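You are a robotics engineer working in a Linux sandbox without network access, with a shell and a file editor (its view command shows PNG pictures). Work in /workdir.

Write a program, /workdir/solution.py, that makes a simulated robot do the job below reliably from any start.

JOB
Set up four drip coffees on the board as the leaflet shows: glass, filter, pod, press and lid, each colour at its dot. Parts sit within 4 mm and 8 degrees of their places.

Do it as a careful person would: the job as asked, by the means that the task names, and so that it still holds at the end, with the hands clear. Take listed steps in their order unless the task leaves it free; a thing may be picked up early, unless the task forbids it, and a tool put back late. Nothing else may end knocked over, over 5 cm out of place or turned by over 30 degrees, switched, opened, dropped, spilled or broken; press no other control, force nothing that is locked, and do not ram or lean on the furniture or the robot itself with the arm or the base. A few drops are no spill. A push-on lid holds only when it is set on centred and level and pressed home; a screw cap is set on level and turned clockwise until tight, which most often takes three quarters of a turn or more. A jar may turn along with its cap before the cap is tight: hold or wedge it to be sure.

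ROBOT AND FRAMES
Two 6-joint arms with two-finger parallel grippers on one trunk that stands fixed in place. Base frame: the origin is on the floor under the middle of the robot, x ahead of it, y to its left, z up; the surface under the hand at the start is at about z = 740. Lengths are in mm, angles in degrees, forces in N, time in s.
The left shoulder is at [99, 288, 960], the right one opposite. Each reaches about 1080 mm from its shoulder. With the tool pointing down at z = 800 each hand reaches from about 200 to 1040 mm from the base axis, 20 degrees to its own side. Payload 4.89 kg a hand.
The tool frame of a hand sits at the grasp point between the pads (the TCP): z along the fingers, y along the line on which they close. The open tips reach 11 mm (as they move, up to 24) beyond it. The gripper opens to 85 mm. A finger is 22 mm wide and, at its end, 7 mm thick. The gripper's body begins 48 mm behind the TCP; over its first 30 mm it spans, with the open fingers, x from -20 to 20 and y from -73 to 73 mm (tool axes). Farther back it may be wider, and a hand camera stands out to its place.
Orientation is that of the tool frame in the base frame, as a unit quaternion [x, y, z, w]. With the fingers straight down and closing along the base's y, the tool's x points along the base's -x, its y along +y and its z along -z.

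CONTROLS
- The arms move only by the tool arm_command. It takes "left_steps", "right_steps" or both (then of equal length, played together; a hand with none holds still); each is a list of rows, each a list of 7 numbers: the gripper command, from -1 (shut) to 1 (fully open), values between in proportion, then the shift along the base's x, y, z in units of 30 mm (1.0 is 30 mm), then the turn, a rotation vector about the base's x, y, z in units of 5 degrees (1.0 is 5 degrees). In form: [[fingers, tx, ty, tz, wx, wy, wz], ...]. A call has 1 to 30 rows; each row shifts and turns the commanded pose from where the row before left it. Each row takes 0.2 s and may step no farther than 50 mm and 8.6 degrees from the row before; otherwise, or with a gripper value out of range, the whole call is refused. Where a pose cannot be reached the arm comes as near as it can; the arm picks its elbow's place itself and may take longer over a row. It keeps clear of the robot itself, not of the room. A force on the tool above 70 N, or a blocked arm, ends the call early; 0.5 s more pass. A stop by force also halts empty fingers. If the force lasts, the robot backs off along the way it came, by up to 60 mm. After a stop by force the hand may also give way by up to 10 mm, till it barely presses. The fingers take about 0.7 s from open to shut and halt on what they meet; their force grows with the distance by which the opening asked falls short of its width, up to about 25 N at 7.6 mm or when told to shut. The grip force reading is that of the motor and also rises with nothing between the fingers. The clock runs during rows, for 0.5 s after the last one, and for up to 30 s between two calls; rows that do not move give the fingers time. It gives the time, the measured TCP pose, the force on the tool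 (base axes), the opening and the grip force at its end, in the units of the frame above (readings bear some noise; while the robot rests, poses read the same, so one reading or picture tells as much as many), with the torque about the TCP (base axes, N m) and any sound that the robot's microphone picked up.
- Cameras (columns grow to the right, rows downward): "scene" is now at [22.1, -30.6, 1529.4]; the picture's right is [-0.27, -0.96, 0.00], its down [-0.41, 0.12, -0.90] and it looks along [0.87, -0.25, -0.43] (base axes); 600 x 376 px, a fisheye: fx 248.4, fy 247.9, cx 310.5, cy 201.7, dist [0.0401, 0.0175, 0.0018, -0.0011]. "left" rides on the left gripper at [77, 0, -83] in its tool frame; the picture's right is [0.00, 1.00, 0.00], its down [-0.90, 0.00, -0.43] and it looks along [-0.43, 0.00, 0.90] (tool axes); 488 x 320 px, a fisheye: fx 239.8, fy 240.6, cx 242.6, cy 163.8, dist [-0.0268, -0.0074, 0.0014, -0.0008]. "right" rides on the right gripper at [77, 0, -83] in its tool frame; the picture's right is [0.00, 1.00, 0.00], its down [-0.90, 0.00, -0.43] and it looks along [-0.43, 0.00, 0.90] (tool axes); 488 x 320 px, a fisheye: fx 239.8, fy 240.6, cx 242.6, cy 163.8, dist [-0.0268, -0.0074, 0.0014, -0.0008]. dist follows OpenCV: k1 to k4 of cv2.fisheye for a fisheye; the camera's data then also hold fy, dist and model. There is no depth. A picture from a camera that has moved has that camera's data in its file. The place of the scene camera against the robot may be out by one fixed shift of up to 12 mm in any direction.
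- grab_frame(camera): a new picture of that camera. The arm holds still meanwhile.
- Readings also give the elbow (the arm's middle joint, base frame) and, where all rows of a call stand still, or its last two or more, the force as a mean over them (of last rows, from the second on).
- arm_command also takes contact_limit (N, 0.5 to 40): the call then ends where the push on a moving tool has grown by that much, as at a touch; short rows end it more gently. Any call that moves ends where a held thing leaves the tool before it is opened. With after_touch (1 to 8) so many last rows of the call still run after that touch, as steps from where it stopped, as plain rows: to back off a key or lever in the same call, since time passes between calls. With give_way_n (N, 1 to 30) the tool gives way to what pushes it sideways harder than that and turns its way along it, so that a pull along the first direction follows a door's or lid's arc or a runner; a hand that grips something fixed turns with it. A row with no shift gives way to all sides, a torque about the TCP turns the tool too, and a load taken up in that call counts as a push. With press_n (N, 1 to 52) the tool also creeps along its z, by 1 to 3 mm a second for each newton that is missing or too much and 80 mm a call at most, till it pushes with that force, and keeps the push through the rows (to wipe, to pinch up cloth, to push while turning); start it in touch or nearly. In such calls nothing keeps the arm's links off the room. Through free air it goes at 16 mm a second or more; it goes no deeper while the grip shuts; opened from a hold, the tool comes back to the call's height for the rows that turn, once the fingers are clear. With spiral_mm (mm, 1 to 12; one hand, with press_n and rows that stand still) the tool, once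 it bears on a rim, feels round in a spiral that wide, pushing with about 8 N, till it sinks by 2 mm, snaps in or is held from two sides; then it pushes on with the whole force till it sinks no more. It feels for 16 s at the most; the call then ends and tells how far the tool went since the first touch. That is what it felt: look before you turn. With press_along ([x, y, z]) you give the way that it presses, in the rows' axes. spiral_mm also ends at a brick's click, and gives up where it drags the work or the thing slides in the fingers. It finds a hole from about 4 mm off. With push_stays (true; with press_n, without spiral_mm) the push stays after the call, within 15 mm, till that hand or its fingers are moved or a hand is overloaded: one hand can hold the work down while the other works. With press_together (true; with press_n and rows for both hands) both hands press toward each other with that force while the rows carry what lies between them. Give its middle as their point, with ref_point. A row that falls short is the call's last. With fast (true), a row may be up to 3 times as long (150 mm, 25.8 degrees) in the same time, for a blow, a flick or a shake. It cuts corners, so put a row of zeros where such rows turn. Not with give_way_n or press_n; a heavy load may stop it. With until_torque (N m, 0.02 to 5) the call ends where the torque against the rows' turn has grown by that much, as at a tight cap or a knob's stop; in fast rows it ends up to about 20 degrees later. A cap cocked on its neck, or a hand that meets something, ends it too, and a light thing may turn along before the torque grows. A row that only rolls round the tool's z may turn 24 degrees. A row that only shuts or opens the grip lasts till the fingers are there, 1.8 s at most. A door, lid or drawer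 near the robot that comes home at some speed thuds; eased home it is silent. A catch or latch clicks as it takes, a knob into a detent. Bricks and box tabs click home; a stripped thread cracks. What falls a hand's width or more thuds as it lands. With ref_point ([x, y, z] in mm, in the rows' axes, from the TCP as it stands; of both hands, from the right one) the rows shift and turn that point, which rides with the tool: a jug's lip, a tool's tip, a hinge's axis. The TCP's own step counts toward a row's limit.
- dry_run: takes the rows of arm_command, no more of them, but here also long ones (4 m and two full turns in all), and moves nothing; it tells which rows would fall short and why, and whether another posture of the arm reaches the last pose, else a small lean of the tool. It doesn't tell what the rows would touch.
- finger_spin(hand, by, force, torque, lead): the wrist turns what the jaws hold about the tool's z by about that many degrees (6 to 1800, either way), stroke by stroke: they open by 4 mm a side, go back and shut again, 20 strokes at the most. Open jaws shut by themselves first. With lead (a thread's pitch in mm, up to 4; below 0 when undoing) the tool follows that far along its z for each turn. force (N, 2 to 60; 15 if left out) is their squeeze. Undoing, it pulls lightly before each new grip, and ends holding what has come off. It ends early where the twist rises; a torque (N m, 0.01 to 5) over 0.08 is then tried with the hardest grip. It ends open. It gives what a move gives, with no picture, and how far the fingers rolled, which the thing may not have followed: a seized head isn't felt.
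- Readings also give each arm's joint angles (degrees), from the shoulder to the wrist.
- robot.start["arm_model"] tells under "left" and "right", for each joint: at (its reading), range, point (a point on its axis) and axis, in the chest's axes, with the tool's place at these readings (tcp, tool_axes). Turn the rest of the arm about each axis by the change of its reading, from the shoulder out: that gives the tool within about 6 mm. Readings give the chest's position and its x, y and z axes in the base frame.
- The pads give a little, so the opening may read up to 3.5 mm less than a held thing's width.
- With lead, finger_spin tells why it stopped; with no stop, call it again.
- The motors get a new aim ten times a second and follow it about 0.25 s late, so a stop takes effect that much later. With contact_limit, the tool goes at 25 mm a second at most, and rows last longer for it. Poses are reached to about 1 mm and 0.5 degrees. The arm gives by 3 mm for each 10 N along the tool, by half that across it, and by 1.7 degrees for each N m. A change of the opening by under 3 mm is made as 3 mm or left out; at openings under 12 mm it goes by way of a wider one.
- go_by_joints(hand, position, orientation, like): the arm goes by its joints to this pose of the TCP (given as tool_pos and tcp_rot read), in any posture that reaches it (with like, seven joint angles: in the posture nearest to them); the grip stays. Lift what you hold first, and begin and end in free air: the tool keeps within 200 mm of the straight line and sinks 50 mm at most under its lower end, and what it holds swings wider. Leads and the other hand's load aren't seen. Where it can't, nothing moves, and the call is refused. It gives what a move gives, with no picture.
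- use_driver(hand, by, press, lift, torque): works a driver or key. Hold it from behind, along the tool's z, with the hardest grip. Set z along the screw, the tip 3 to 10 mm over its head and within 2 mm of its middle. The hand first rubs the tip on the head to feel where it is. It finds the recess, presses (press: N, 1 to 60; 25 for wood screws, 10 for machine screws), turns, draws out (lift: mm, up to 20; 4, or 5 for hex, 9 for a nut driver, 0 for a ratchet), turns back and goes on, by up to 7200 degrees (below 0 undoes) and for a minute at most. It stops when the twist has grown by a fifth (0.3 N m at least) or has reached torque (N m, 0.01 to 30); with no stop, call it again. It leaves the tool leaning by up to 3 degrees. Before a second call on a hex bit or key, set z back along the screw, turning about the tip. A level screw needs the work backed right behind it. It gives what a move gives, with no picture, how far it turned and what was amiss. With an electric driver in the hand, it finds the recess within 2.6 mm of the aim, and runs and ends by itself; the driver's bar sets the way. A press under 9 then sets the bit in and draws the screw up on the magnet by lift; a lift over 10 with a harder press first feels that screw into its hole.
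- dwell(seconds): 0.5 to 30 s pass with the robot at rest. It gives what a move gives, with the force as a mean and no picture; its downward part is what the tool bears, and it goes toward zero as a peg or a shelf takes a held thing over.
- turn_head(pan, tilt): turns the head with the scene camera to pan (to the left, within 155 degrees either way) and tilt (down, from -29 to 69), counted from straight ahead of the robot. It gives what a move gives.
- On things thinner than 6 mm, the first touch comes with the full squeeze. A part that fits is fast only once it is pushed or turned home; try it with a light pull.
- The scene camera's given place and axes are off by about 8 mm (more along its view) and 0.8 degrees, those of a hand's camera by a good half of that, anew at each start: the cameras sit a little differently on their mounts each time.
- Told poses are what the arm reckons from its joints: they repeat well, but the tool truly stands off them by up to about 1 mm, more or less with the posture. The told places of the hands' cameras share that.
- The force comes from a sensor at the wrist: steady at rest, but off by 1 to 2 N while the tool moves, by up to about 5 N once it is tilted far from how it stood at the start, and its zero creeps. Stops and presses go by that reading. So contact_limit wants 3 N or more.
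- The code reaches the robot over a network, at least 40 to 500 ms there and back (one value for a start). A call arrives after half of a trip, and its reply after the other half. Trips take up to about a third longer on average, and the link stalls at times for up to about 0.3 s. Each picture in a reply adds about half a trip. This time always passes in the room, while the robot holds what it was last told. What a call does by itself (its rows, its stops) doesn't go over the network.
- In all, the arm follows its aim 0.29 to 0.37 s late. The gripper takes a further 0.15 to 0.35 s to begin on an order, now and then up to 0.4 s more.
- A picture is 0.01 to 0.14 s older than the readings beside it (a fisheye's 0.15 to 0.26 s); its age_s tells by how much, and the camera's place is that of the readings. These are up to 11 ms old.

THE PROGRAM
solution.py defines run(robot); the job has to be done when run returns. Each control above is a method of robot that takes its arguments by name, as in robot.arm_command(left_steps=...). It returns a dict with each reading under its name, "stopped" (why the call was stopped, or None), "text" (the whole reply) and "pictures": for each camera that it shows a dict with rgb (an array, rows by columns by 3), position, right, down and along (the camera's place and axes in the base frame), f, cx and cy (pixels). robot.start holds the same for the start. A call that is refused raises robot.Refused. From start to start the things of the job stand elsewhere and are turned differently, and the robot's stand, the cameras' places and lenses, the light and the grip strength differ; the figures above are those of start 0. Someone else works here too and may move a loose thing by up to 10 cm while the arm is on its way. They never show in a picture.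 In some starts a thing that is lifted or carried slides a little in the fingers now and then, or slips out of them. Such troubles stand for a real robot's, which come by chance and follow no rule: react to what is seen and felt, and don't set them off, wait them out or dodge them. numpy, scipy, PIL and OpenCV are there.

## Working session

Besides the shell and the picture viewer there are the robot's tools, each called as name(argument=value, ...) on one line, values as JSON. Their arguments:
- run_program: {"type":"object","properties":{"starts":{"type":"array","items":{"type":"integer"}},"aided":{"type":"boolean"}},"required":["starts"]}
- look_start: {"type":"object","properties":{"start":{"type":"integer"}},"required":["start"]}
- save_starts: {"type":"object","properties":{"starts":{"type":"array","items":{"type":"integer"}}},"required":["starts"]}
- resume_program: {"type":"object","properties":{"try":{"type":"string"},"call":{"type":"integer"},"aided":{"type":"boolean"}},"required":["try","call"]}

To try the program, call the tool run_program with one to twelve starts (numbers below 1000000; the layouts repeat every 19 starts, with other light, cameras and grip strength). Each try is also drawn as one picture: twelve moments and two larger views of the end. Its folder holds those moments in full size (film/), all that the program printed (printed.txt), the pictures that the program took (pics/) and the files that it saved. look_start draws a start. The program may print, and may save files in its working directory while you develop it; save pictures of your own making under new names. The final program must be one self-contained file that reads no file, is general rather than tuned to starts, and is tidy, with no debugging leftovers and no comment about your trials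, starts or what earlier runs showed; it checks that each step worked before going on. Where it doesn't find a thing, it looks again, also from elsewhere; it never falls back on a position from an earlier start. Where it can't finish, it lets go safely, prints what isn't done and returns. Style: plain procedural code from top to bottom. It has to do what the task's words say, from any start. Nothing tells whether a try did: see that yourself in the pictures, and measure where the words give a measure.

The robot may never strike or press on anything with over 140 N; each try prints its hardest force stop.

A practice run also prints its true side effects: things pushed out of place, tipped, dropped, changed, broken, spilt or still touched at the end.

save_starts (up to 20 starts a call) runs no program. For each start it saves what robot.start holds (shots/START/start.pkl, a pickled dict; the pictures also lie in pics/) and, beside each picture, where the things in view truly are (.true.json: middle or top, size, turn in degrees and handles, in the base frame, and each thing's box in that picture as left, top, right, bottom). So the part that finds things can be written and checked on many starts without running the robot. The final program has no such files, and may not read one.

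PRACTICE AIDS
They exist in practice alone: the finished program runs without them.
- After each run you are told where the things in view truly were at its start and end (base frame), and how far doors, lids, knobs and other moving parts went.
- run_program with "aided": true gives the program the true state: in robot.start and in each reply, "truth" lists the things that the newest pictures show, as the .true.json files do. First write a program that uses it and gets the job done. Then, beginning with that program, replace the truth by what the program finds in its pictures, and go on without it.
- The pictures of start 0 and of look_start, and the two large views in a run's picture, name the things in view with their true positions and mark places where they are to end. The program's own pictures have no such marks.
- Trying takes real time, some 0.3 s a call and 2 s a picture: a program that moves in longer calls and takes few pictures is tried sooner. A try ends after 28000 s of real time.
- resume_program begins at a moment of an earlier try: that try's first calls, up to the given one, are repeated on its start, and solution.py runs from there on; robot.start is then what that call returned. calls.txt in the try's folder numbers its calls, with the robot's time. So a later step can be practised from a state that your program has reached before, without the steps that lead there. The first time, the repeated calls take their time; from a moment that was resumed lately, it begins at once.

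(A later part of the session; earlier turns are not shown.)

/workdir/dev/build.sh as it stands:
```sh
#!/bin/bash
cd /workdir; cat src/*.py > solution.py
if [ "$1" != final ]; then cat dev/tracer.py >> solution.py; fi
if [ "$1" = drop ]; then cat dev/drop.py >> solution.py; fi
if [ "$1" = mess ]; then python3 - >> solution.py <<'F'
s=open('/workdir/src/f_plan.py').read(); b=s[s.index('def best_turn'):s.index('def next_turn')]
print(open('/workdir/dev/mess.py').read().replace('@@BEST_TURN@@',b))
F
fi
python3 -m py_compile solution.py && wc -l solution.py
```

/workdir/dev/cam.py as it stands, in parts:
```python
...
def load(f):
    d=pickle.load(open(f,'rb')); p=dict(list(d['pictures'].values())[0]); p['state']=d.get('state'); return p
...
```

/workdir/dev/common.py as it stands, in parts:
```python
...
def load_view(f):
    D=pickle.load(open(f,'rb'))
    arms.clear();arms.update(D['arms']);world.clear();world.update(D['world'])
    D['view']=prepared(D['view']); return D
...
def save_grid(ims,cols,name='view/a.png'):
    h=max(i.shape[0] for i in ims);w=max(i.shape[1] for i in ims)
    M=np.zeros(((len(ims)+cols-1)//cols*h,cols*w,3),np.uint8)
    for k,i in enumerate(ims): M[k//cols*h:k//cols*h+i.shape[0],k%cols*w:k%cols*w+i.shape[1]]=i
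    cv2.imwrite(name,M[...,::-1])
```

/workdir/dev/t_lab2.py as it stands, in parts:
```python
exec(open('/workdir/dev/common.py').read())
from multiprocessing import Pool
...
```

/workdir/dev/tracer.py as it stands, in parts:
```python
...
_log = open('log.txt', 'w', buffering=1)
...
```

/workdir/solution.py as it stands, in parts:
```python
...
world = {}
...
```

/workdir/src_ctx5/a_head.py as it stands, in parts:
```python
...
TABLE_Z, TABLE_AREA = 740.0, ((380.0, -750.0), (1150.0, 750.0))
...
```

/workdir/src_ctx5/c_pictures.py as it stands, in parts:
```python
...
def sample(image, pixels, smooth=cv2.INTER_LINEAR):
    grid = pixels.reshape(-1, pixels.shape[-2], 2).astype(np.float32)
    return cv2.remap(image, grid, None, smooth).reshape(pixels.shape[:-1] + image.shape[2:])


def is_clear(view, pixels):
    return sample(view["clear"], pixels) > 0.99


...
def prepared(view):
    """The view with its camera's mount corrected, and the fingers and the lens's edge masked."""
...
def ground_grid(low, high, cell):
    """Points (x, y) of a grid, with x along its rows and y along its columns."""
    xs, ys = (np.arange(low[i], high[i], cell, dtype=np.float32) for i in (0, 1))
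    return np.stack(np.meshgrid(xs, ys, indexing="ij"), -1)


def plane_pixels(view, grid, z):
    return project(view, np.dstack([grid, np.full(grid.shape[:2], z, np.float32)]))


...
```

```bash
cd /workdir && cat dev/tracer.py && cat dev/lg.sh dev/summ.py
```

```text
# ================= dev tracer (not part of the final program)
import copy as _copy, pickle as _pickle, time as _time, traceback as _tb
_log = open('log.txt', 'w', buffering=1)
_st = {'n': 0, 'clock': 0.0, 'truth': None, 'depth': 0, 'v': 0}
_NM = {'coffee glass': 'glass', 'drip filter': 'filter', 'coffee pod': 'pod', 'filter press': 'press', 'filter lid': 'lid'}

def _fmt(x):
    if isinstance(x, np.ndarray):
        if x.shape == (3, 3):
            return 'yl(%.0f,%.1f)' % (np.degrees(np.arctan2(-x[0, 1], x[1, 1])), np.degrees(np.arcsin(-x[2, 0])))
        if x.size > 8: return 'arr%s' % (x.shape,)
        return '[' + ','.join(('%.1f' if abs(x).max() > 1.5 else '%.3f') % v for v in x.ravel()) + ']'
    if isinstance(x, (float, np.floating)): return '%.2f' % x
    if isinstance(x, dict):
        if 'rgb' in x: return 'view%d' % x.get('id', -1)
        return '{' + ' '.join('%s:%s' % (k, _fmt(v)) for k, v in x.items()) + '}'
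    if isinstance(x, list) and len(x) > 4 and isinstance(x[0], dict) and 'rgb' in x[0]: return 'views%d..%d' % (x[0]['id'], x[-1]['id'])
    if isinstance(x, (list, tuple)): return '(' + ' '.join(_fmt(v) for v in x) + ')'
    if isinstance(x, _Robot): return ''
    return str(x)

class _Robot:
    def __init__(self, r): self.r, self.start, self.Refused = r, r.start, r.Refused
    def __getattr__(self, name):
        def call(**kw):
            rep = getattr(self.r, name)(**kw)
            _st['n'] += 1
            _st['clock'] = rep.get('clock', _st['clock'])
            if name == 'grab_frame':
                _st['truth'] = rep.get('truth')
            else:
                hs = [h for h in HANDS if h + '_steps' in kw]
                snd = [l for l in rep['text'].split('\n') if 'sound' in l.lower() or 'heard' in l.lower()]
                _log.write('%s  #%d t%.0f %s %s%s%s\n' % (' ' * _st['depth'], _st['n'], _st['clock'], ' '.join(
                    '%s n%d at%s o%.1f F%s' % (h[0], len(kw[h + '_steps']), _fmt(np.array(rep[h + '_tool_pos'])), rep[h + '_opening'], _fmt(np.array(rep[h + '_wrist_force']) + 0.0)) for h in hs),
                    'G ' if 'contact_limit' in kw else '', ('STOP ' + str(rep['stopped'])) if rep['stopped'] else '', ' '.join(snd)))
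                if rep['stopped'] and 'as much as was asked' not in rep['stopped']:
                    open('texts.txt', 'a').write('#%d\n%s\n' % (_st['n'], rep['text']))
            return rep
        return call

def _wrap(name, before=False):
    f = globals()[name]
    def g(*a, **k):
        if before: _log.write('%s> %s %s\n' % (' ' * _st['depth'], name, _fmt(a)))
        args = _fmt(a)
        _st['depth'] += 1
        try: r = f(*a, **k)
        finally: _st['depth'] -= 1
        _log.write('%s%s %s -> %s\n' % (' ' * _st['depth'], name, '' if before else args, _fmt(r)))
        return r
    globals()[name] = g

_look = look
def look(robot, hand):
    v = _look(robot, hand)
    v['id'] = _st['n']
    import inspect as _insp
    fr = [f for f in _insp.stack()[1:6] if f.function not in ('g', '<listcomp>')][0]
    loc = {k: x for k, x in fr.frame.f_locals.items() if k in ('part', 'load', 'slot', 'kind', 'axes', 'placed', 'point')}
    _pickle.dump(dict(view={k: x for k, x in v.items() if k not in ('log', 'clear', 'edges')}, truth=_st['truth'], world={k: x for k, x in world.items() if k not in ('background',)}, arms=arms, caller=fr.function, loc=loc), open('v%04d.pkl' % _st['n'], 'wb'))
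    near = [t for t in (_st['truth'] or []) if np.linalg.norm(np.array(t['centre'][:2]) - v['tool'][:2]) < 75]
    _log.write('%slook view%d %s %s\n' % (' ' * _st['depth'], _st['n'], fr.function, ' '.join('%s%s%s' % (_NM.get(t['name'], t['name']), [int(c) for c in t['centre']], ('tilt%s' % t['tilt']) if t.get('tilt') else '') for t in near)))
    return v

for _n in ('sight', 'fit_seat', 'fit_board', 'fit_mount', 'next_carry', 'find_target', 'lower', 'best_turn', 'identify', 'changed_places', 'holding', 'lacking_'):
    if _n in globals(): _wrap(_n)
for _n in ('take', 'put', 'survey', 'turn_over', 'examine', 'inspect', 'find_lacking', 'set_down'):
    if _n in globals(): _wrap(_n, True)
_cl = check_load
def check_load(view, load):
    a = held(view['hand'], load); _cl(view, load); b = held(view['hand'], load)
    _log.write('%scheck_load d%s axis%s\n' % (' ' * _st['depth'], _fmt(b['foot'] - a['foot'] + 1e-9), _fmt(b['axis'])))
_run = run
def run(robot):
    t = _time.process_time()
    try: _run(_Robot(robot))
    except Exception:
        _log.write(_tb.format_exc()); print(_tb.format_exc()[-600:])
    _log.write('END clock %.0f cpu %.0f stacks %s\n' % (_st['clock'], _time.process_time() - t, [len(s) for s in world['stacks']]))
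#!/bin/bash
# dev/lg.sh dir from to : log lines between two call numbers
awk -v a=$2 -v b=$3 '{if (match($0,/#[0-9]+ t/)) n=substr($0,RSTART+1,RLENGTH-3)+0; if (n>=a && n<=b) print}' runs/*$1/log.txt | grep -v "look_from" | sed -E 's/ score:[0-9.]+ colour:[a-z]+//; s/STOP stopped in row ([0-9]+) \([a-z ]*\): the force on the tool changed.*/TOUCH/; s/([0-9]\.[0-9])00/\1/g' | cut -c1-${W:-190}
import sys,re,glob,math
def tilt(s):
    m=re.search(r'axis:\[[^,]*,[^,]*,([^\]]*)\]',s); return int(round(math.degrees(math.acos(max(-1,min(1,float(m[1])))))))
def xy(s): return ','.join('%d'%float(v) for v in re.search(r'foot:\[([^\]]*)\]',s)[1].split(',')[:2])
for d in sys.argv[1:]:
    L=open(d+'/log.txt').read(); ls=L.strip().split('\n')
    ev=[];cur='';last='';tr=''
    for i,l in enumerate(ls):
        t=l.strip()
        m=re.match(r'> (take|put|set_down) \( (\w)\w+ \{kind:(\w+)',t)
        if m: cur=m[1]+' '+m[3]
        m=re.search(r'#(\d+) t',l)
        if m: last=m[1]
        if t.startswith('look view') and 'closely' in t: tr=t
        if 'left the tool' in l: ev.append('\n  SLIP %s #%s'%(cur,last))
        elif t.startswith('DROP'): ev.append('\n  DROP %s #%s'%(t.split()[1],last)); cur=''
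        elif 'STOP' in l and 'as much as was asked' not in l: ev.append('STOP %s #%s %s'%(cur,last,l.split('STOP')[1][:60]))
        elif re.match(r'(take|put)\s+-> None',t) and cur: ev.append('fail %s #%s'%(cur,last))
        elif re.match(r'> (survey|inspect)',t): ev.append(t.split()[1][:4])
        elif t.startswith('> turn_over'): ev.append('T(%s %s>%s c%d)'%(re.search(r'kind:(\w+)',t)[1],*[re.search(k+r':yl\([^,]*,([^.]*)',t)[1] for k in('take','put')],float(re.search(r'cost:([\d.]+)',t)[1])))
        elif t.startswith('best_turn') and t.endswith('None'): ev.append('noturn')
        elif t.startswith('examine'):
            p=ls[i-1]; ev.append('ex#%s:'%last+('%s %d@%s s%s'%(re.search(r'kind:(\w+)',p)[1],tilt(p),xy(p),re.search(r'score:([\d.]+)',p)[1]) if 'kind:' in p else 'none')+('' if 'True' in t else '!'))
    print(d[5:],ls[-1][:60],'lowers',L.count('lower ('),'|',', '.join(ev)[:int(__import__('os').environ.get('W',1300))])
```

```bash
cd /workdir && cat > dev/forget.py <<'F'

_co = carry_out
_cnt = {}
def carry_out(robot, carry):
    ok = _co(robot, carry)
    k = carry['part']['kind']
    _cnt[k] = _cnt.get(k, 0) + bool(ok)
    if ok and _cnt[k] == 2:
        world['stacks'][carry['slot']].pop()
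        _log.write('DROP forget-%s\n' % k)
        return False
    return ok
F
dev/build.sh && cat dev/forget.py >> solution.py && python3 -m py_compile solution.py
```

```text
1640 solution.py
```

run_program(starts=[159,141])

```text
start 159: the program ran to its end; ended at 1248 s after 704 calls; force stops 2, the hardest at 186 N; side effects: none; picture: runs/016_start159/film.png
truly, at the start (base frame, mm): coffee glass middle [783.0, 125.0, 783.0], turned 146.0 degrees; drip filter middle [693.0, -325.0, 771.0], turned -93.0 degrees; coffee pod middle [506.0, 391.0, 749.0], turned 160.0 degrees; filter press middle [510.0, 3.0, 756.0], turned -101.0 degrees; filter lid middle [483.0, -426.0, 754.0], turned -159.0 degrees; coffee glass middle [793.0, -289.0, 783.0], turned 151.0 degrees; drip filter middle [730.0, 232.0, 771.0], turned -97.0 degrees; coffee pod middle [486.0, 299.0, 749.0], turned -68.0 degrees; filter press middle [528.0, -84.0, 756.0], turned 44.0 degrees; filter lid middle [494.0, -325.0, 754.0], turned -94.0 degrees; coffee glass middle [727.0, 442.0, 783.0], turned -152.0 degrees; drip filter middle [673.0, -475.0, 771.0], turned -108.0 degrees; coffee pod middle [505.0, 164.0, 749.0], turned 28.0 degrees; filter press middle [496.0, -168.0, 756.0], turned -94.0 degrees; filter lid middle [808.0, -31.0, 754.0], turned 118.0 degrees; coffee glass middle [780.0, -543.0, 783.0], turned -154.0 degrees
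truly, at the end (base frame, mm): coffee glass middle [653.0, -1.0, 801.0], turned 122.0 degrees; drip filter middle [652.0, 98.0, 867.0], turned -55.0 degrees; filter lid middle [652.0, 99.0, 906.0], turned -113.0 degrees; coffee glass middle [653.0, -98.0, 801.0], turned -171.0 degrees; drip filter middle [653.0, 0.0, 867.0], turned -121.0 degrees; filter lid middle [652.0, -1.0, 906.0], turned -64.0 degrees; coffee glass middle [653.0, 98.0, 801.0], turned 179.0 degrees; drip filter middle [653.0, -99.0, 867.0], turned -97.0 degrees; filter lid middle [654.0, -99.0, 906.0], turned 118.0 degrees; coffee glass middle [652.0, -196.0, 801.0], turned -123.0 degrees; drip filter middle [652.0, -197.0, 867.0], turned -139.0 degrees; filter lid middle [652.0, -198.0, 906.0], turned 82.0 degrees

start 141: the program ran to its end; ended at 1744 s after 803 calls; force stops 0; side effects: none; picture: runs/016_start141/film.png
truly, at the start (base frame, mm): coffee glass middle [811.0, 174.0, 783.0], turned 116.0 degrees; drip filter middle [661.0, -272.0, 771.0], turned -7.0 degrees; coffee pod middle [505.0, 441.0, 749.0], turned -73.0 degrees; filter press middle [503.0, 76.0, 756.0], turned -74.0 degrees; filter lid middle [507.0, -408.0, 754.0], turned -96.0 degrees; coffee glass middle [786.0, -288.0, 783.0], turned 114.0 degrees; drip filter middle [627.0, 272.0, 771.0], turned -81.0 degrees; coffee pod middle [525.0, 321.0, 749.0], turned 129.0 degrees; filter press middle [495.0, -19.0, 756.0], turned 65.0 degrees; filter lid middle [512.0, -304.0, 754.0], turned -72.0 degrees; coffee glass middle [799.0, 342.0, 783.0], turned -11.0 degrees; drip filter middle [648.0, -402.0, 771.0], turned 19.0 degrees; coffee pod middle [526.0, 243.0, 749.0], turned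 -92.0 degrees; filter press middle [532.0, -117.0, 756.0], turned -96.0 degrees; filter lid middle [795.0, -25.0, 754.0], turned 153.0 degrees; coffee glass middle [800.0, -419.0, 783.0], turned 175.0 degrees
truly, at the end (base frame, mm): coffee glass middle [653.0, 50.0, 801.0], turned 87.0 degrees; drip filter middle [870.0, 32.0, 774.0], turned -83.0 degrees; coffee pod middle [505.0, 441.0, 749.0], turned -73.0 degrees; filter press middle [503.0, 76.0, 756.0], turned -74.0 degrees; filter lid middle [507.0, -408.0, 754.0], turned -96.0 degrees; coffee glass middle [652.0, -48.0, 801.0], turned 152.0 degrees; drip filter middle [627.0, 272.0, 771.0], turned -81.0 degrees; coffee pod middle [525.0, 321.0, 749.0], turned 129.0 degrees; filter press middle [495.0, -19.0, 756.0], turned 65.0 degrees; filter lid middle [512.0, -304.0, 754.0], turned -72.0 degrees; coffee glass middle [661.0, 135.0, 795.0], turned -40.0 degrees; drip filter middle [648.0, -402.0, 771.0], turned 19.0 degrees; coffee pod middle [526.0, 243.0, 749.0], turned -92.0 degrees; filter press middle [532.0, -117.0, 756.0], turned -96.0 degrees; filter lid middle [795.0, -25.0, 754.0], turned 153.0 degrees; coffee glass middle [654.0, -148.0, 801.0], turned -164.0 degrees
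Not done at ring 1 from the right: pod, press, lid
Not done at ring 2 from the right: filter, pod, press, lid
Not done at ring 3 from the right: filter, pod, press, lid
Not done at ring 4 from the right: glass, filter, pod, press, lid
```

```bash
cd /workdir && W=4000 python3 dev/summ.py runs/016_*; cat runs/016_start159/texts.txt | cut -c1-400 | head -60
```

```text
016_start141 END clock 1744 cpu 886 stacks [2, 1, 1, 0] lowers 8 | 
  DROP forget-glass #69, surv, insp, 
  DROP forget-filter #201, surv, ex#228:filter 103@689,57 s0.35!, ex#256:none!, insp, T(glass -6>-6 c3), fail take glass #263, surv, ex#290:filter 104@886,56 s0.64, ex#317:none!, ex#324:glass 88@650,-716 s0.36!, insp, surv, insp, surv, ex#420:none!, ex#428:none!, insp, surv, ex#480:none!, insp, surv, ex#504:glass 88@1141,114 s0.39!, ex#512:none!, ex#512:glass 88@1183,204 s0.42!, ex#530:glass 88@1198,145 s0.45!, ex#530:glass 88@1175,-343 s0.33!, ex#534:none!, insp, surv, ex#559:glass 88@1143,115 s0.39!, ex#579:glass 88@1199,152 s0.39!, insp, surv, ex#631:none!, insp, surv, ex#684:none!, insp, surv, ex#708:glass 88@1141,118 s0.37!, ex#717:glass 88@920,20 s0.40!, ex#743:glass 88@851,58 s0.44!, ex#743:glass 88@1198,153 s0.39!, insp, surv, ex#795:none!, insp
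016_start159 END clock 1248 cpu 337 stacks [5, 5, 5, 5] lowers 21 | 
  DROP forget-glass #78, surv, STOP  #100  stopped in row 15 (left hand): the force on the tool passed, STOP  #102  stopped in row 10 (left hand): the force on the tool passed, ex#102:none!, insp, insp, insp, 
  DROP forget-filter #207, surv, insp, 
  SLIP put filter #261, fail put filter #262, surv, ex#289:filter 0@645,-387 s0.96, 
  DROP forget-pod #364, surv, insp, 
  DROP forget-press #483, surv, ex#505:none!, ex#523:press 122@1142,691 s0.36!, insp, 
  DROP forget-lid #601, surv, insp, surv
#100
clock: 189.2
left_tool_pos: [416.4, 777.7, 866.8]
left_tcp_rot: [-0.48, 0.877, 0.001, 0.004]
left_wrist_force: [-0.2, -3.1, 0.3]
left_ft_torque: [0.29, -0.06, -0.05]
left_opening: 85.2
left_gripper_force: 0.0
left_joint angles: [-60.5, 13.1, 0.0, 119.6, 133.2, 89.9, -3.1]
left_elbow: [114.1, 501.1, 1374.0]
right_tool_pos: [379.9, -520.4, 1039.3]
right_tcp_rot: [-0.001, 1.0, 0.0, 0.001]
right_wrist_force: [0.5, 0.2, 0.4]
right_ft_torque: [-0.03, 0.06, 0.0]
right_opening: 85.2
right_gripper_force: 0.0
right_joint angles: [-41.1, -25.1, 0.0, 124.4, 99.4, 90.0, -41.2]
right_elbow: [-70.8, -296.0, 1344.8]
left joints allow a turn about the tool's z of: [170.0, -170.0]
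chest position: [0.2, 0.1, 959.9]
chest axes: [[1.0, 0.0001, -0.0001], [-0.0001, 1.0, -0.0001], [0.0001, 0.0001, 1.0]]
head pan, tilt: [-20.9, 45.4]
stops so far: 1, the hardest at 186 N
stopped in row 15 (left hand): the force on the tool passed its limit at 186 N (the readings are from after the stop); the commanded pose is now the measured one
#102
clock: 192.0
left_tool_pos: [388.0, 784.7, 862.1]
left_tcp_rot: [0.876, -0.479, -0.037, -0.041]
left_wrist_force: [-2.1, -6.5, 3.1]
left_ft_torque: [0.41, -0.36, -0.29]
left_opening: 85.2
left_gripper_force: 0.0
left_joint angles: [-61.6, 11.5, 0.0, 124.5, 140.8, 94.2, 60.8]
left_elbow: [106.0, 492.0, 1375.9]
right_tool_pos: [380.3, -520.1, 1039.2]
right_tcp_rot: [-0.001, 1.0, 0.0, 0.001]
right_wrist_force: [0.1, -0.9, 0.3]
right_ft_torque: [0.1, 0.01, -0.01]
right_opening: 85.2
right_gripper_force: 0.0
right_joint angles: [-41.1, -25.1, 0.0, 124.4, 99.4, 90.0, -41.1]
right_elbow: [-70.8, -296.0, 1344.8]
left joints allow a turn about the tool's z of: [230.0, -110.0]
chest position: [0.2, 0.1, 959.9]
chest axes: [[1.0, 0.001, -0.0002], [-0.001, 1.0, 0.0002], [0.0002, -0.0002, 1.0]]
head pan, tilt: [-20.9, 45.4]
stops so far: 2, the hardest at 186 N
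stopped in row 10 (left hand): the force on the tool passed its limit at 87 N (the readings are from after the stop); the commanded pose is now the measured one
#261
clock: 492.4
left_tool_pos: [379.0, 520.9, 1039.8]
left_tcp_rot: [-0.002, 1.0, 0.002, 0.002]
left_wrist_force: [-0.8, 0.3, -0.3]
left_ft_torque: [-0.05, -0.13, 0.02]
left_opening: 85.2
left_gripper_force: 0.1
left_joint angles: [-41.1, -25.3, 0.0, 124.5, 99.5, 90.0, -40.9]
left_elbow: [-72.1, 296.0, 1344.0]
right_tool_pos: [660.0, -244.1, 969.5]
right_tcp_rot: [-0.111, 0.994, 0.001, -0.003]
```

View /workdir/runs/016_start141/film.png

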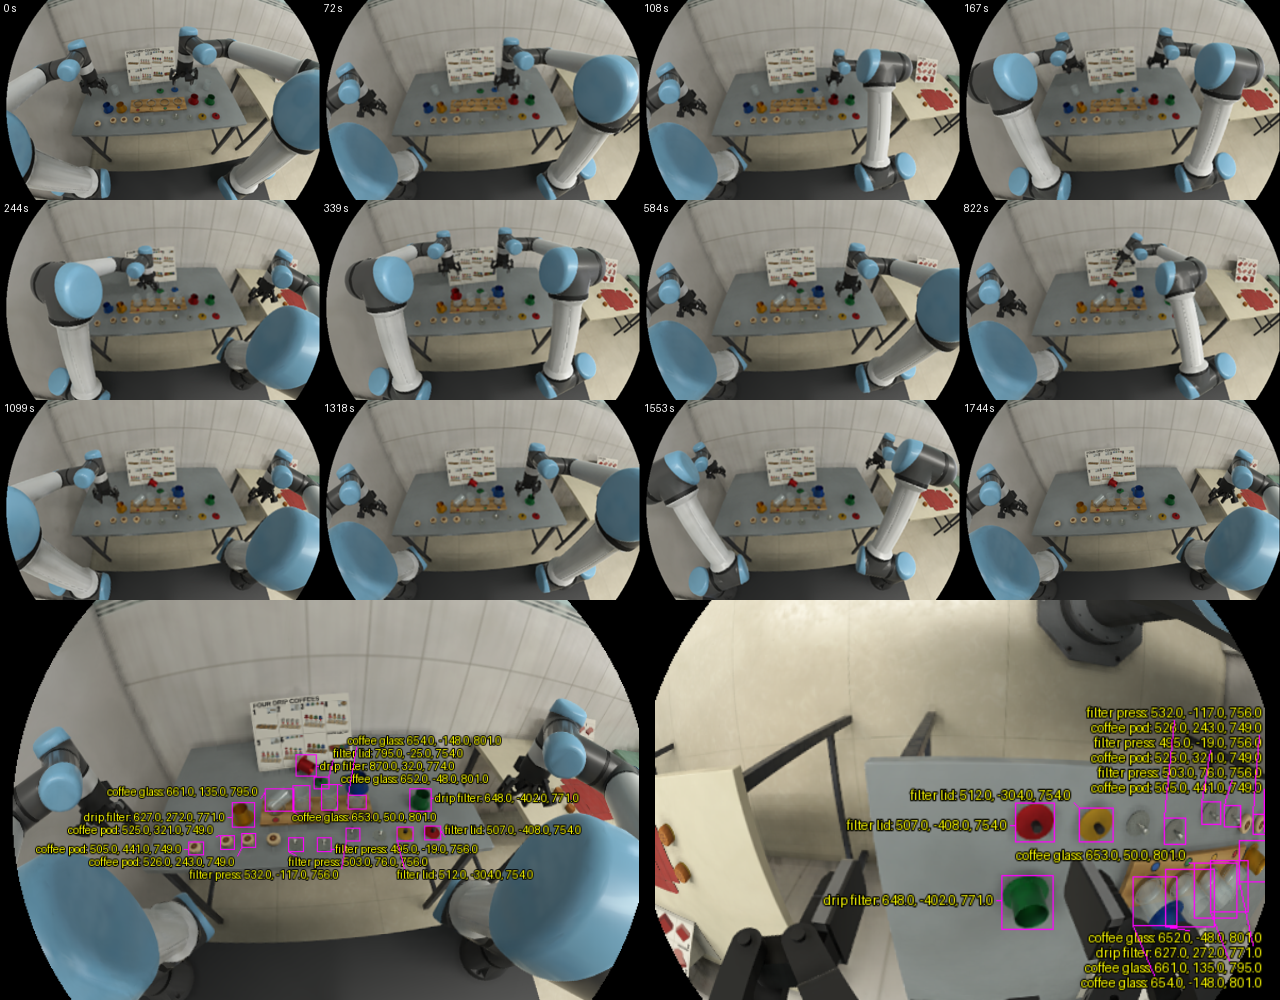

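```bash
cd /workdir && W=230 dev/lg.sh 016_start159 78 125 | grep -v "#[0-9]* t[0-9]* l n[0-9]* at.* r n" | head -60; echo; W=230 dev/lg.sh 016_start141 199 292 | grep -v "#[0-9]* t[0-9]* l n[0-9]* at.* r n" | head -90
```

```text
   #78 t144 l n1 at[652.8,98.7,900.2] o85.2 F[-0.3,0.2,-1.0] 
put  -> {kind:glass colour:plain foot:[653.3,98.0,758.1] axis:[0.0,0.0,1.0]}
look view79 carry_out 
sight (view79 {kind:glass colour:plain foot:[653.3,98.0,758.1] axis:[0.0,0.0,1.0]} 6.00) -> [653.3,97.7,758.1]
DROP forget-glass
> survey ()
   #80 t147 l n12 at[379.2,519.8,1040.6] o85.2 F[-0.8,-0.2,-0.6] 
 changed_places (views82..98) -> ([1106.0,436.0] [380.0,748.0])
 > find_lacking ( views82..98 ([1106.0,436.0] [380.0,748.0]))
  identify ((view88 view85 view92) (glass) [1106.0,436.0]) -> None
  identify ((view82) (glass) [380.0,748.0]) -> {kind:glass foot:[357.8,763.4,767.5] axis:[0.872,0.488,0.028]}
  > examine ( {kind:glass foot:[357.8,763.4,767.5] axis:[0.872,0.488,0.028]})
     #99 t185 r n9 at[380.0,-519.8,1039.2] o85.2 F[-0.4,-0.4,0.1] 
     #100 t189 l n15 at[416.4,777.7,866.8] o85.2 F[-0.2,-3.1,0.3] STOP stopped in row 15 (left hand): the force on the tool passed its limit at 186 N (the readings are from after the stop); the commanded pose is now the measured o
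   look view101 look_closely 
     #102 t192 l n10 at[388.0,784.7,862.1] o85.2 F[-2.1,-6.5,3.1] STOP stopped in row 10 (left hand): the force on the tool passed its limit at 87 N (the readings are from after the stop); the commanded pose is now the measured on
   look view103 look_closely 
   identify ((view101 view103) (glass) [395.1,784.2]) -> None
  examine  -> False
 find_lacking  -> None
   #104 t199 l n17 at[380.7,519.1,1040.5] o85.2 F[-0.9,0.6,-0.2] 
 changed_places (views82..98) -> ([1106.0,436.0] [380.0,748.0])
 > find_lacking ( views106..122 ([1106.0,436.0] [380.0,748.0]))
  identify ((view112 view115 view109) (glass) [1106.0,436.0]) -> None
  identify ((view106) (glass) [380.0,748.0]) -> None
 find_lacking  -> None
 > inspect ( 1)
    #123 t229 l n7 at[380.2,518.8,1040.4] o85.2 F[-0.6,-0.2,-0.8] 
    #124 t231 r n7 at[712.8,-84.0,881.2] o85.2 F[0.1,0.2,0.8] 
  look view125 look_closely 

   #199 t321 r n1 at[653.2,145.8,885.6] o70.4 F[-0.9,0.4,0.9] 
   #200 t323 r n4 at[653.2,145.8,954.9] o70.4 F[-0.8,0.2,-0.1] 
   #201 t324 r n1 at[653.2,145.8,955.0] o85.1 F[-1.0,0.3,0.0] 
put  -> {kind:filter colour:red foot:[652.2,146.2,836.1] axis:[0.0,0.0,1.0]}
look view202 carry_out 
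sight (view202 {kind:filter colour:red foot:[652.2,146.2,836.1] axis:[0.0,0.0,1.0]} 6.00) -> [653.3,145.8,836.1]
DROP forget-filter
> survey ()
   #203 t328 r n17 at[379.4,-519.9,1039.7] o85.1 F[-0.1,0.9,0.1] 
 changed_places (views205..221) -> ([684.0,96.0] [806.0,166.0] [602.0,96.0] [672.0,-750.0] [778.0,82.0] [662.0,-244.0])
 > find_lacking ( views205..221 ([684.0,96.0] [806.0,166.0] [602.0,96.0] [672.0,-750.0] [778.0,82.0] [662.0,-244.0]))
  identify ((view217 view220 view218) (filter) [684.0,96.0]) -> {kind:filter foot:[708.0,75.3,799.9] axis:[-0.969,0.102,-0.225]}
  > examine ( {kind:filter foot:[708.0,75.3,799.9] axis:[-0.969,0.102,-0.225]})
     #222 t367 r n9 at[378.9,-520.1,1040.2] o85.1 F[-0.2,0.0,0.5] 
     #223 t370 l n5 at[706.0,79.2,875.0] o85.1 F[-0.9,0.4,-0.1] 
     #224 t371 l n2 at[705.6,79.8,869.0] o85.1 F[0.3,0.7,4.7] G 
   look view225 look_closely 
     #226 t372 l n1 at[705.5,79.8,874.7] o85.1 F[-0.5,0.2,-0.7] 
     #227 t376 l n14 at[670.1,106.0,875.0] o85.1 F[-0.5,0.1,0.0] 
     #228 t377 l n2 at[670.5,106.0,866.0] o85.1 F[-0.7,0.5,0.6] G 
   look view229 look_closely 
   identify ((view225 view229) (filter) [677.6,78.5]) -> {kind:filter foot:[689.1,57.5,799.9] axis:[-0.925,0.305,-0.225]}
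  examine  -> False
  identify ((view214 view217 view220) (filter) [806.0,166.0]) -> None
  identify ((view217 view220 view218) (filter) [602.0,96.0]) -> {kind:filter foot:[584.5,35.4,790.4] axis:[0.969,0.016,-0.246]}
  identify ((view209 view206) (filter) [672.0,-750.0]) -> None
  identify ((view214 view217 view215) (filter) [778.0,82.0]) -> None
  identify ((view218 view221 view209) (filter) [662.0,-244.0]) -> None
 find_lacking  -> None
   #230 t400 l n1 at[670.2,106.0,874.9] o85.1 F[-0.4,0.5,-0.6] 
   #231 t403 l n14 at[378.6,520.0,1038.0] o85.1 F[-0.4,0.1,-0.4] 
 changed_places (views205..221) -> ([684.0,96.0] [806.0,166.0] [602.0,96.0] [672.0,-750.0] [778.0,82.0] [662.0,-244.0])
 > find_lacking ( views233..249 ([684.0,96.0] [806.0,166.0] [602.0,96.0] [672.0,-750.0] [778.0,82.0] [662.0,-244.0]))
  identify ((view242 view245 view246) (filter) [684.0,96.0]) -> {kind:filter foot:[664.1,96.6,758.5] axis:[0.0,0.0,1.0]}
  > examine ( {kind:filter foot:[664.1,96.6,758.5] axis:[0.0,0.0,1.0]})
     #250 t434 r n7 at[378.8,-520.5,1040.2] o85.1 F[-0.5,0.2,0.5] 
     #251 t438 l n14 at[656.5,70.4,874.1] o85.7 F[-0.7,0.2,-0.6] 
     #252 t439 l n3 at[656.6,70.3,862.5] o85.1 F[-0.7,0.6,0.3] G 
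   look view253 look_closely 
     #254 t440 l n1 at[656.2,70.6,874.4] o85.1 F[-0.5,0.5,-0.6] 
     #255 t447 l n27 at[656.0,124.4,874.2] o85.1 F[-0.1,-0.1,-0.4] 
     #256 t448 l n3 at[656.1,124.1,862.8] o85.1 F[-0.4,0.1,0.3] G 
   look view257 look_closely 
   identify ((view253 view257) (filter) [664.1,96.6]) -> None
  examine  -> False
  identify ((view242 view245 view248) (filter) [806.0,166.0]) -> None
  identify ((view245 view248 view246) (filter) [602.0,96.0]) -> {kind:filter foot:[578.1,125.6,799.9] axis:[0.974,0.005,-0.225]}
  identify ((view240 view237 view246) (filter) [672.0,-750.0]) -> None
  identify ((view242 view245 view243) (filter) [778.0,82.0]) -> None
  identify ((view243 view246 view249) (filter) [662.0,-244.0]) -> None
 find_lacking  -> None
 > inspect ( 3)
    #258 t470 l n3 at[655.9,124.4,929.9] o85.1 F[-0.4,0.1,-0.3] 
    #259 t474 l n16 at[714.3,132.5,947.9] o85.1 F[-0.5,0.0,0.0] 
  look view260 look_closely 
    #261 t477 l n10 at[684.5,202.5,947.7] o85.1 F[-0.1,0.3,0.0] 
  look view262 look_closely 
  fit_seat ((view260 view262) {kind:filter colour:red foot:[653.7,146.8,836.1] axis:[0.0,0.0,1.0]}) -> ([664.6,147.2,842.6] [-0.040,-0.014,0.999] 0.51)
  fit_seat ((view260 view262) {kind:glass colour:plain foot:[652.6,145.1,758.1] axis:[0.0,0.0,1.0]}) -> ([657.2,150.4,760.7] [-0.005,-0.035,0.999] 0.48)
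 inspect  -> None
survey  -> None
next_carry (glass (3)) -> None
best_turn ({kind:glass colour:plain foot:[657.2,150.4,760.7] axis:[-0.005,-0.035,0.999]}) -> {cost:3.37 hand:left part:{kind:glass colour:plain foot:[657.2,150.4,760.7] axis:[-0.005,-0.035,0.999]} take:yl(-98,-6.0) offset:[-0.1,-0
> turn_over ( {cost:3.37 hand:left part:{kind:glass colour:plain foot:[657.2,150.4,760.7] axis:[-0.005,-0.035,0.999]} take:yl(-98,-6.0) offset:[-0.1,-0.5,72.6] width:59.20 spare:20.00 put:yl(-15,-6.0) place:[780.0,150.0]})
 > take ( left {kind:glass colour:plain foot:[657.2,150.4,760.7] axis:[-0.005,-0.035,0.999]} yl(-98,-6.0) [-0.1,-0.5,72.6] 59.20 79.20)
    #263 t483 l n21 at[657.5,151.7,907.6] o79.2 F[-0.5,0.5,0.0] 
  look view264 take 
  sight (view264 {kind:glass colour:plain foot:[657.2,150.4,760.7] axis:[-0.005,-0.035,0.999]} 7.00) -> None
 take  -> None
turn_over  -> False
> survey ()
   #265 t487 l n14 at[380.4,521.3,1039.1] o85.1 F[0.0,0.4,-0.2] 
 changed_places (views267..283) -> ([854.0,18.0] [672.0,-750.0] [662.0,-244.0])
 > find_lacking ( views267..283 ([854.0,18.0] [672.0,-750.0] [662.0,-244.0]))
  identify ((view276 view277 view279) (glass filter) [854.0,18.0]) -> {kind:filter foot:[886.7,57.1,781.4] axis:[-0.547,-0.806,-0.225]}
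  > examine ( {kind:filter foot:[886.7,57.1,781.4] axis:[-0.547,-0.806,-0.225]})
     #284 t524 r n9 at[378.4,-520.8,1039.8] o85.1 F[-0.1,0.2,0.1] 
     #285 t526 l n8 at[876.8,31.6,876.7] o85.1 F[-0.2,0.3,0.3] 
     #286 t528 l n5 at[876.8,31.9,853.5] o85.1 F[-0.4,0.6,0.6] G 
   look view287 look_closely 
     #288 t529 l n1 at[876.7,31.9,861.8] o85.1 F[-0.1,0.3,-0.1] 
     #289 t533 l n12 at[870.0,47.8,860.8] o85.1 F[-0.9,-0.5,0.1] 
     #290 t534 l n2 at[870.0,47.5,851.1] o85.1 F[-0.5,0.0,0.5] G 
   look view291 look_closely 
   identify ((view287 view291) (filter) [869.5,31.8]) -> {kind:filter foot:[886.8,56.7,783.7] axis:[-0.552,-0.8,-0.237]}
  examine  -> True
  identify ((view271 view268) (glass) [672.0,-750.0]) -> None
  identify ((view280 view283 view271) (glass) [662.0,-244.0]) -> None
 find_lacking  -> None
   #292 t545 l n1 at[869.9,47.7,861.2] o85.1 F[-0.8,0.0,-0.1] 
```

View /workdir/runs/016_start159/film.png

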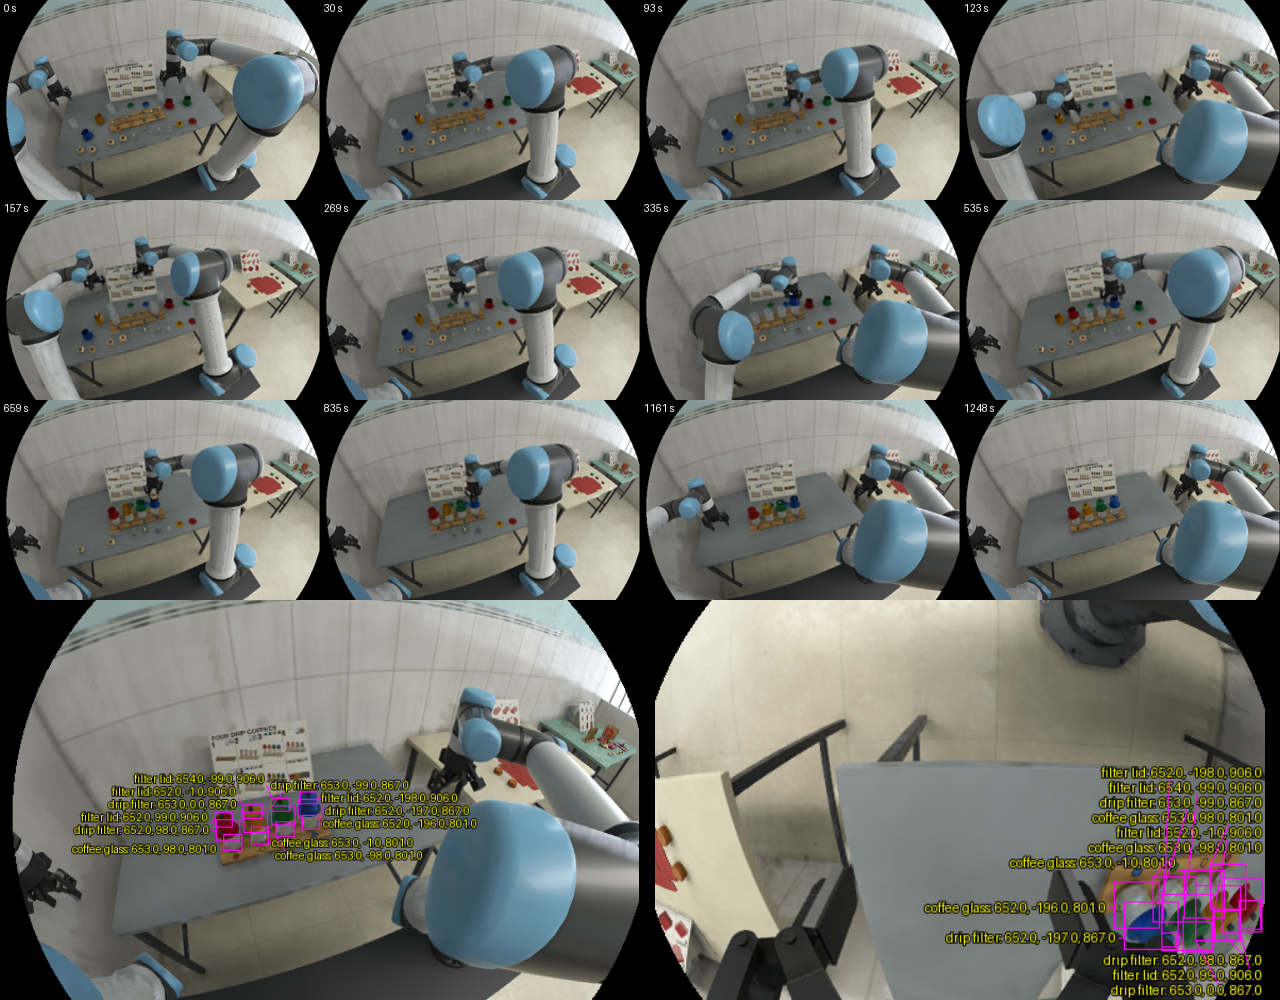

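```bash
cd /workdir && ls shots | tr '\n' ' '; cat > dev/t_room.py <<'F'
exec(open('/workdir/dev/common.py').read())
ims=[]
for d in sys.argv[1:]:
    fs=sorted(glob.glob(d+'/v*.pkl'))[:30]
    Ds=[pickle.load(open(f,'rb')) for f in fs]
    k=[i for i,D in enumerate(Ds) if D['caller']=='take'][0]
    D=load_view(fs[k]); V=[prepared(x['view']) for x in Ds[k-12:k]]
    g=ground_grid((200,-1100),(1400,1100),3.5)
    tot=np.zeros(g.shape[:2]+(3,));cnt=np.zeros(g.shape[:2])
    for v in V:
        px=plane_pixels(v,g,TABLE_Z); s=np.linalg.norm(g-v['origin'][:2],axis=2)/(v['origin'][2]-TABLE_Z)
        w=is_clear(v,px)/(1+s*s)**6; tot+=w[...,None]*sample(v['rgb'],px); cnt+=w
    im=np.uint8(tot/(cnt[...,None]+1e-12))[::-1,::-1].copy()
    for y in range(-1000,1001,250): c=int((1100-y)/3.5); cv2.line(im,(c,0),(c,12),(255,255,0)); cv2.putText(im,str(y),(c-15,24),0,.35,(255,255,0))
    for x in range(250,1400,250): r=int((1400-x)/3.5); cv2.line(im,(0,r),(10,r),(255,255,0)); cv2.putText(im,str(x),(12,r+4),0,.35,(255,255,0))
    cv2.putText(im,d[-3:]+' board %s'%world['board'].round(0),(200,330),0,.45,(255,0,255))
    ims.append(im)
save_grid(ims,2)
F
python3 dev/t_room.py runs/016_start159 runs/016_start141 runs/013_start137 runs/013_start138 runs/013_start139 runs/013_start140
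```

```text
0 1 10 11 12 13 14 15 16 17 18 2 3 4 5 6 7 8 9 
```

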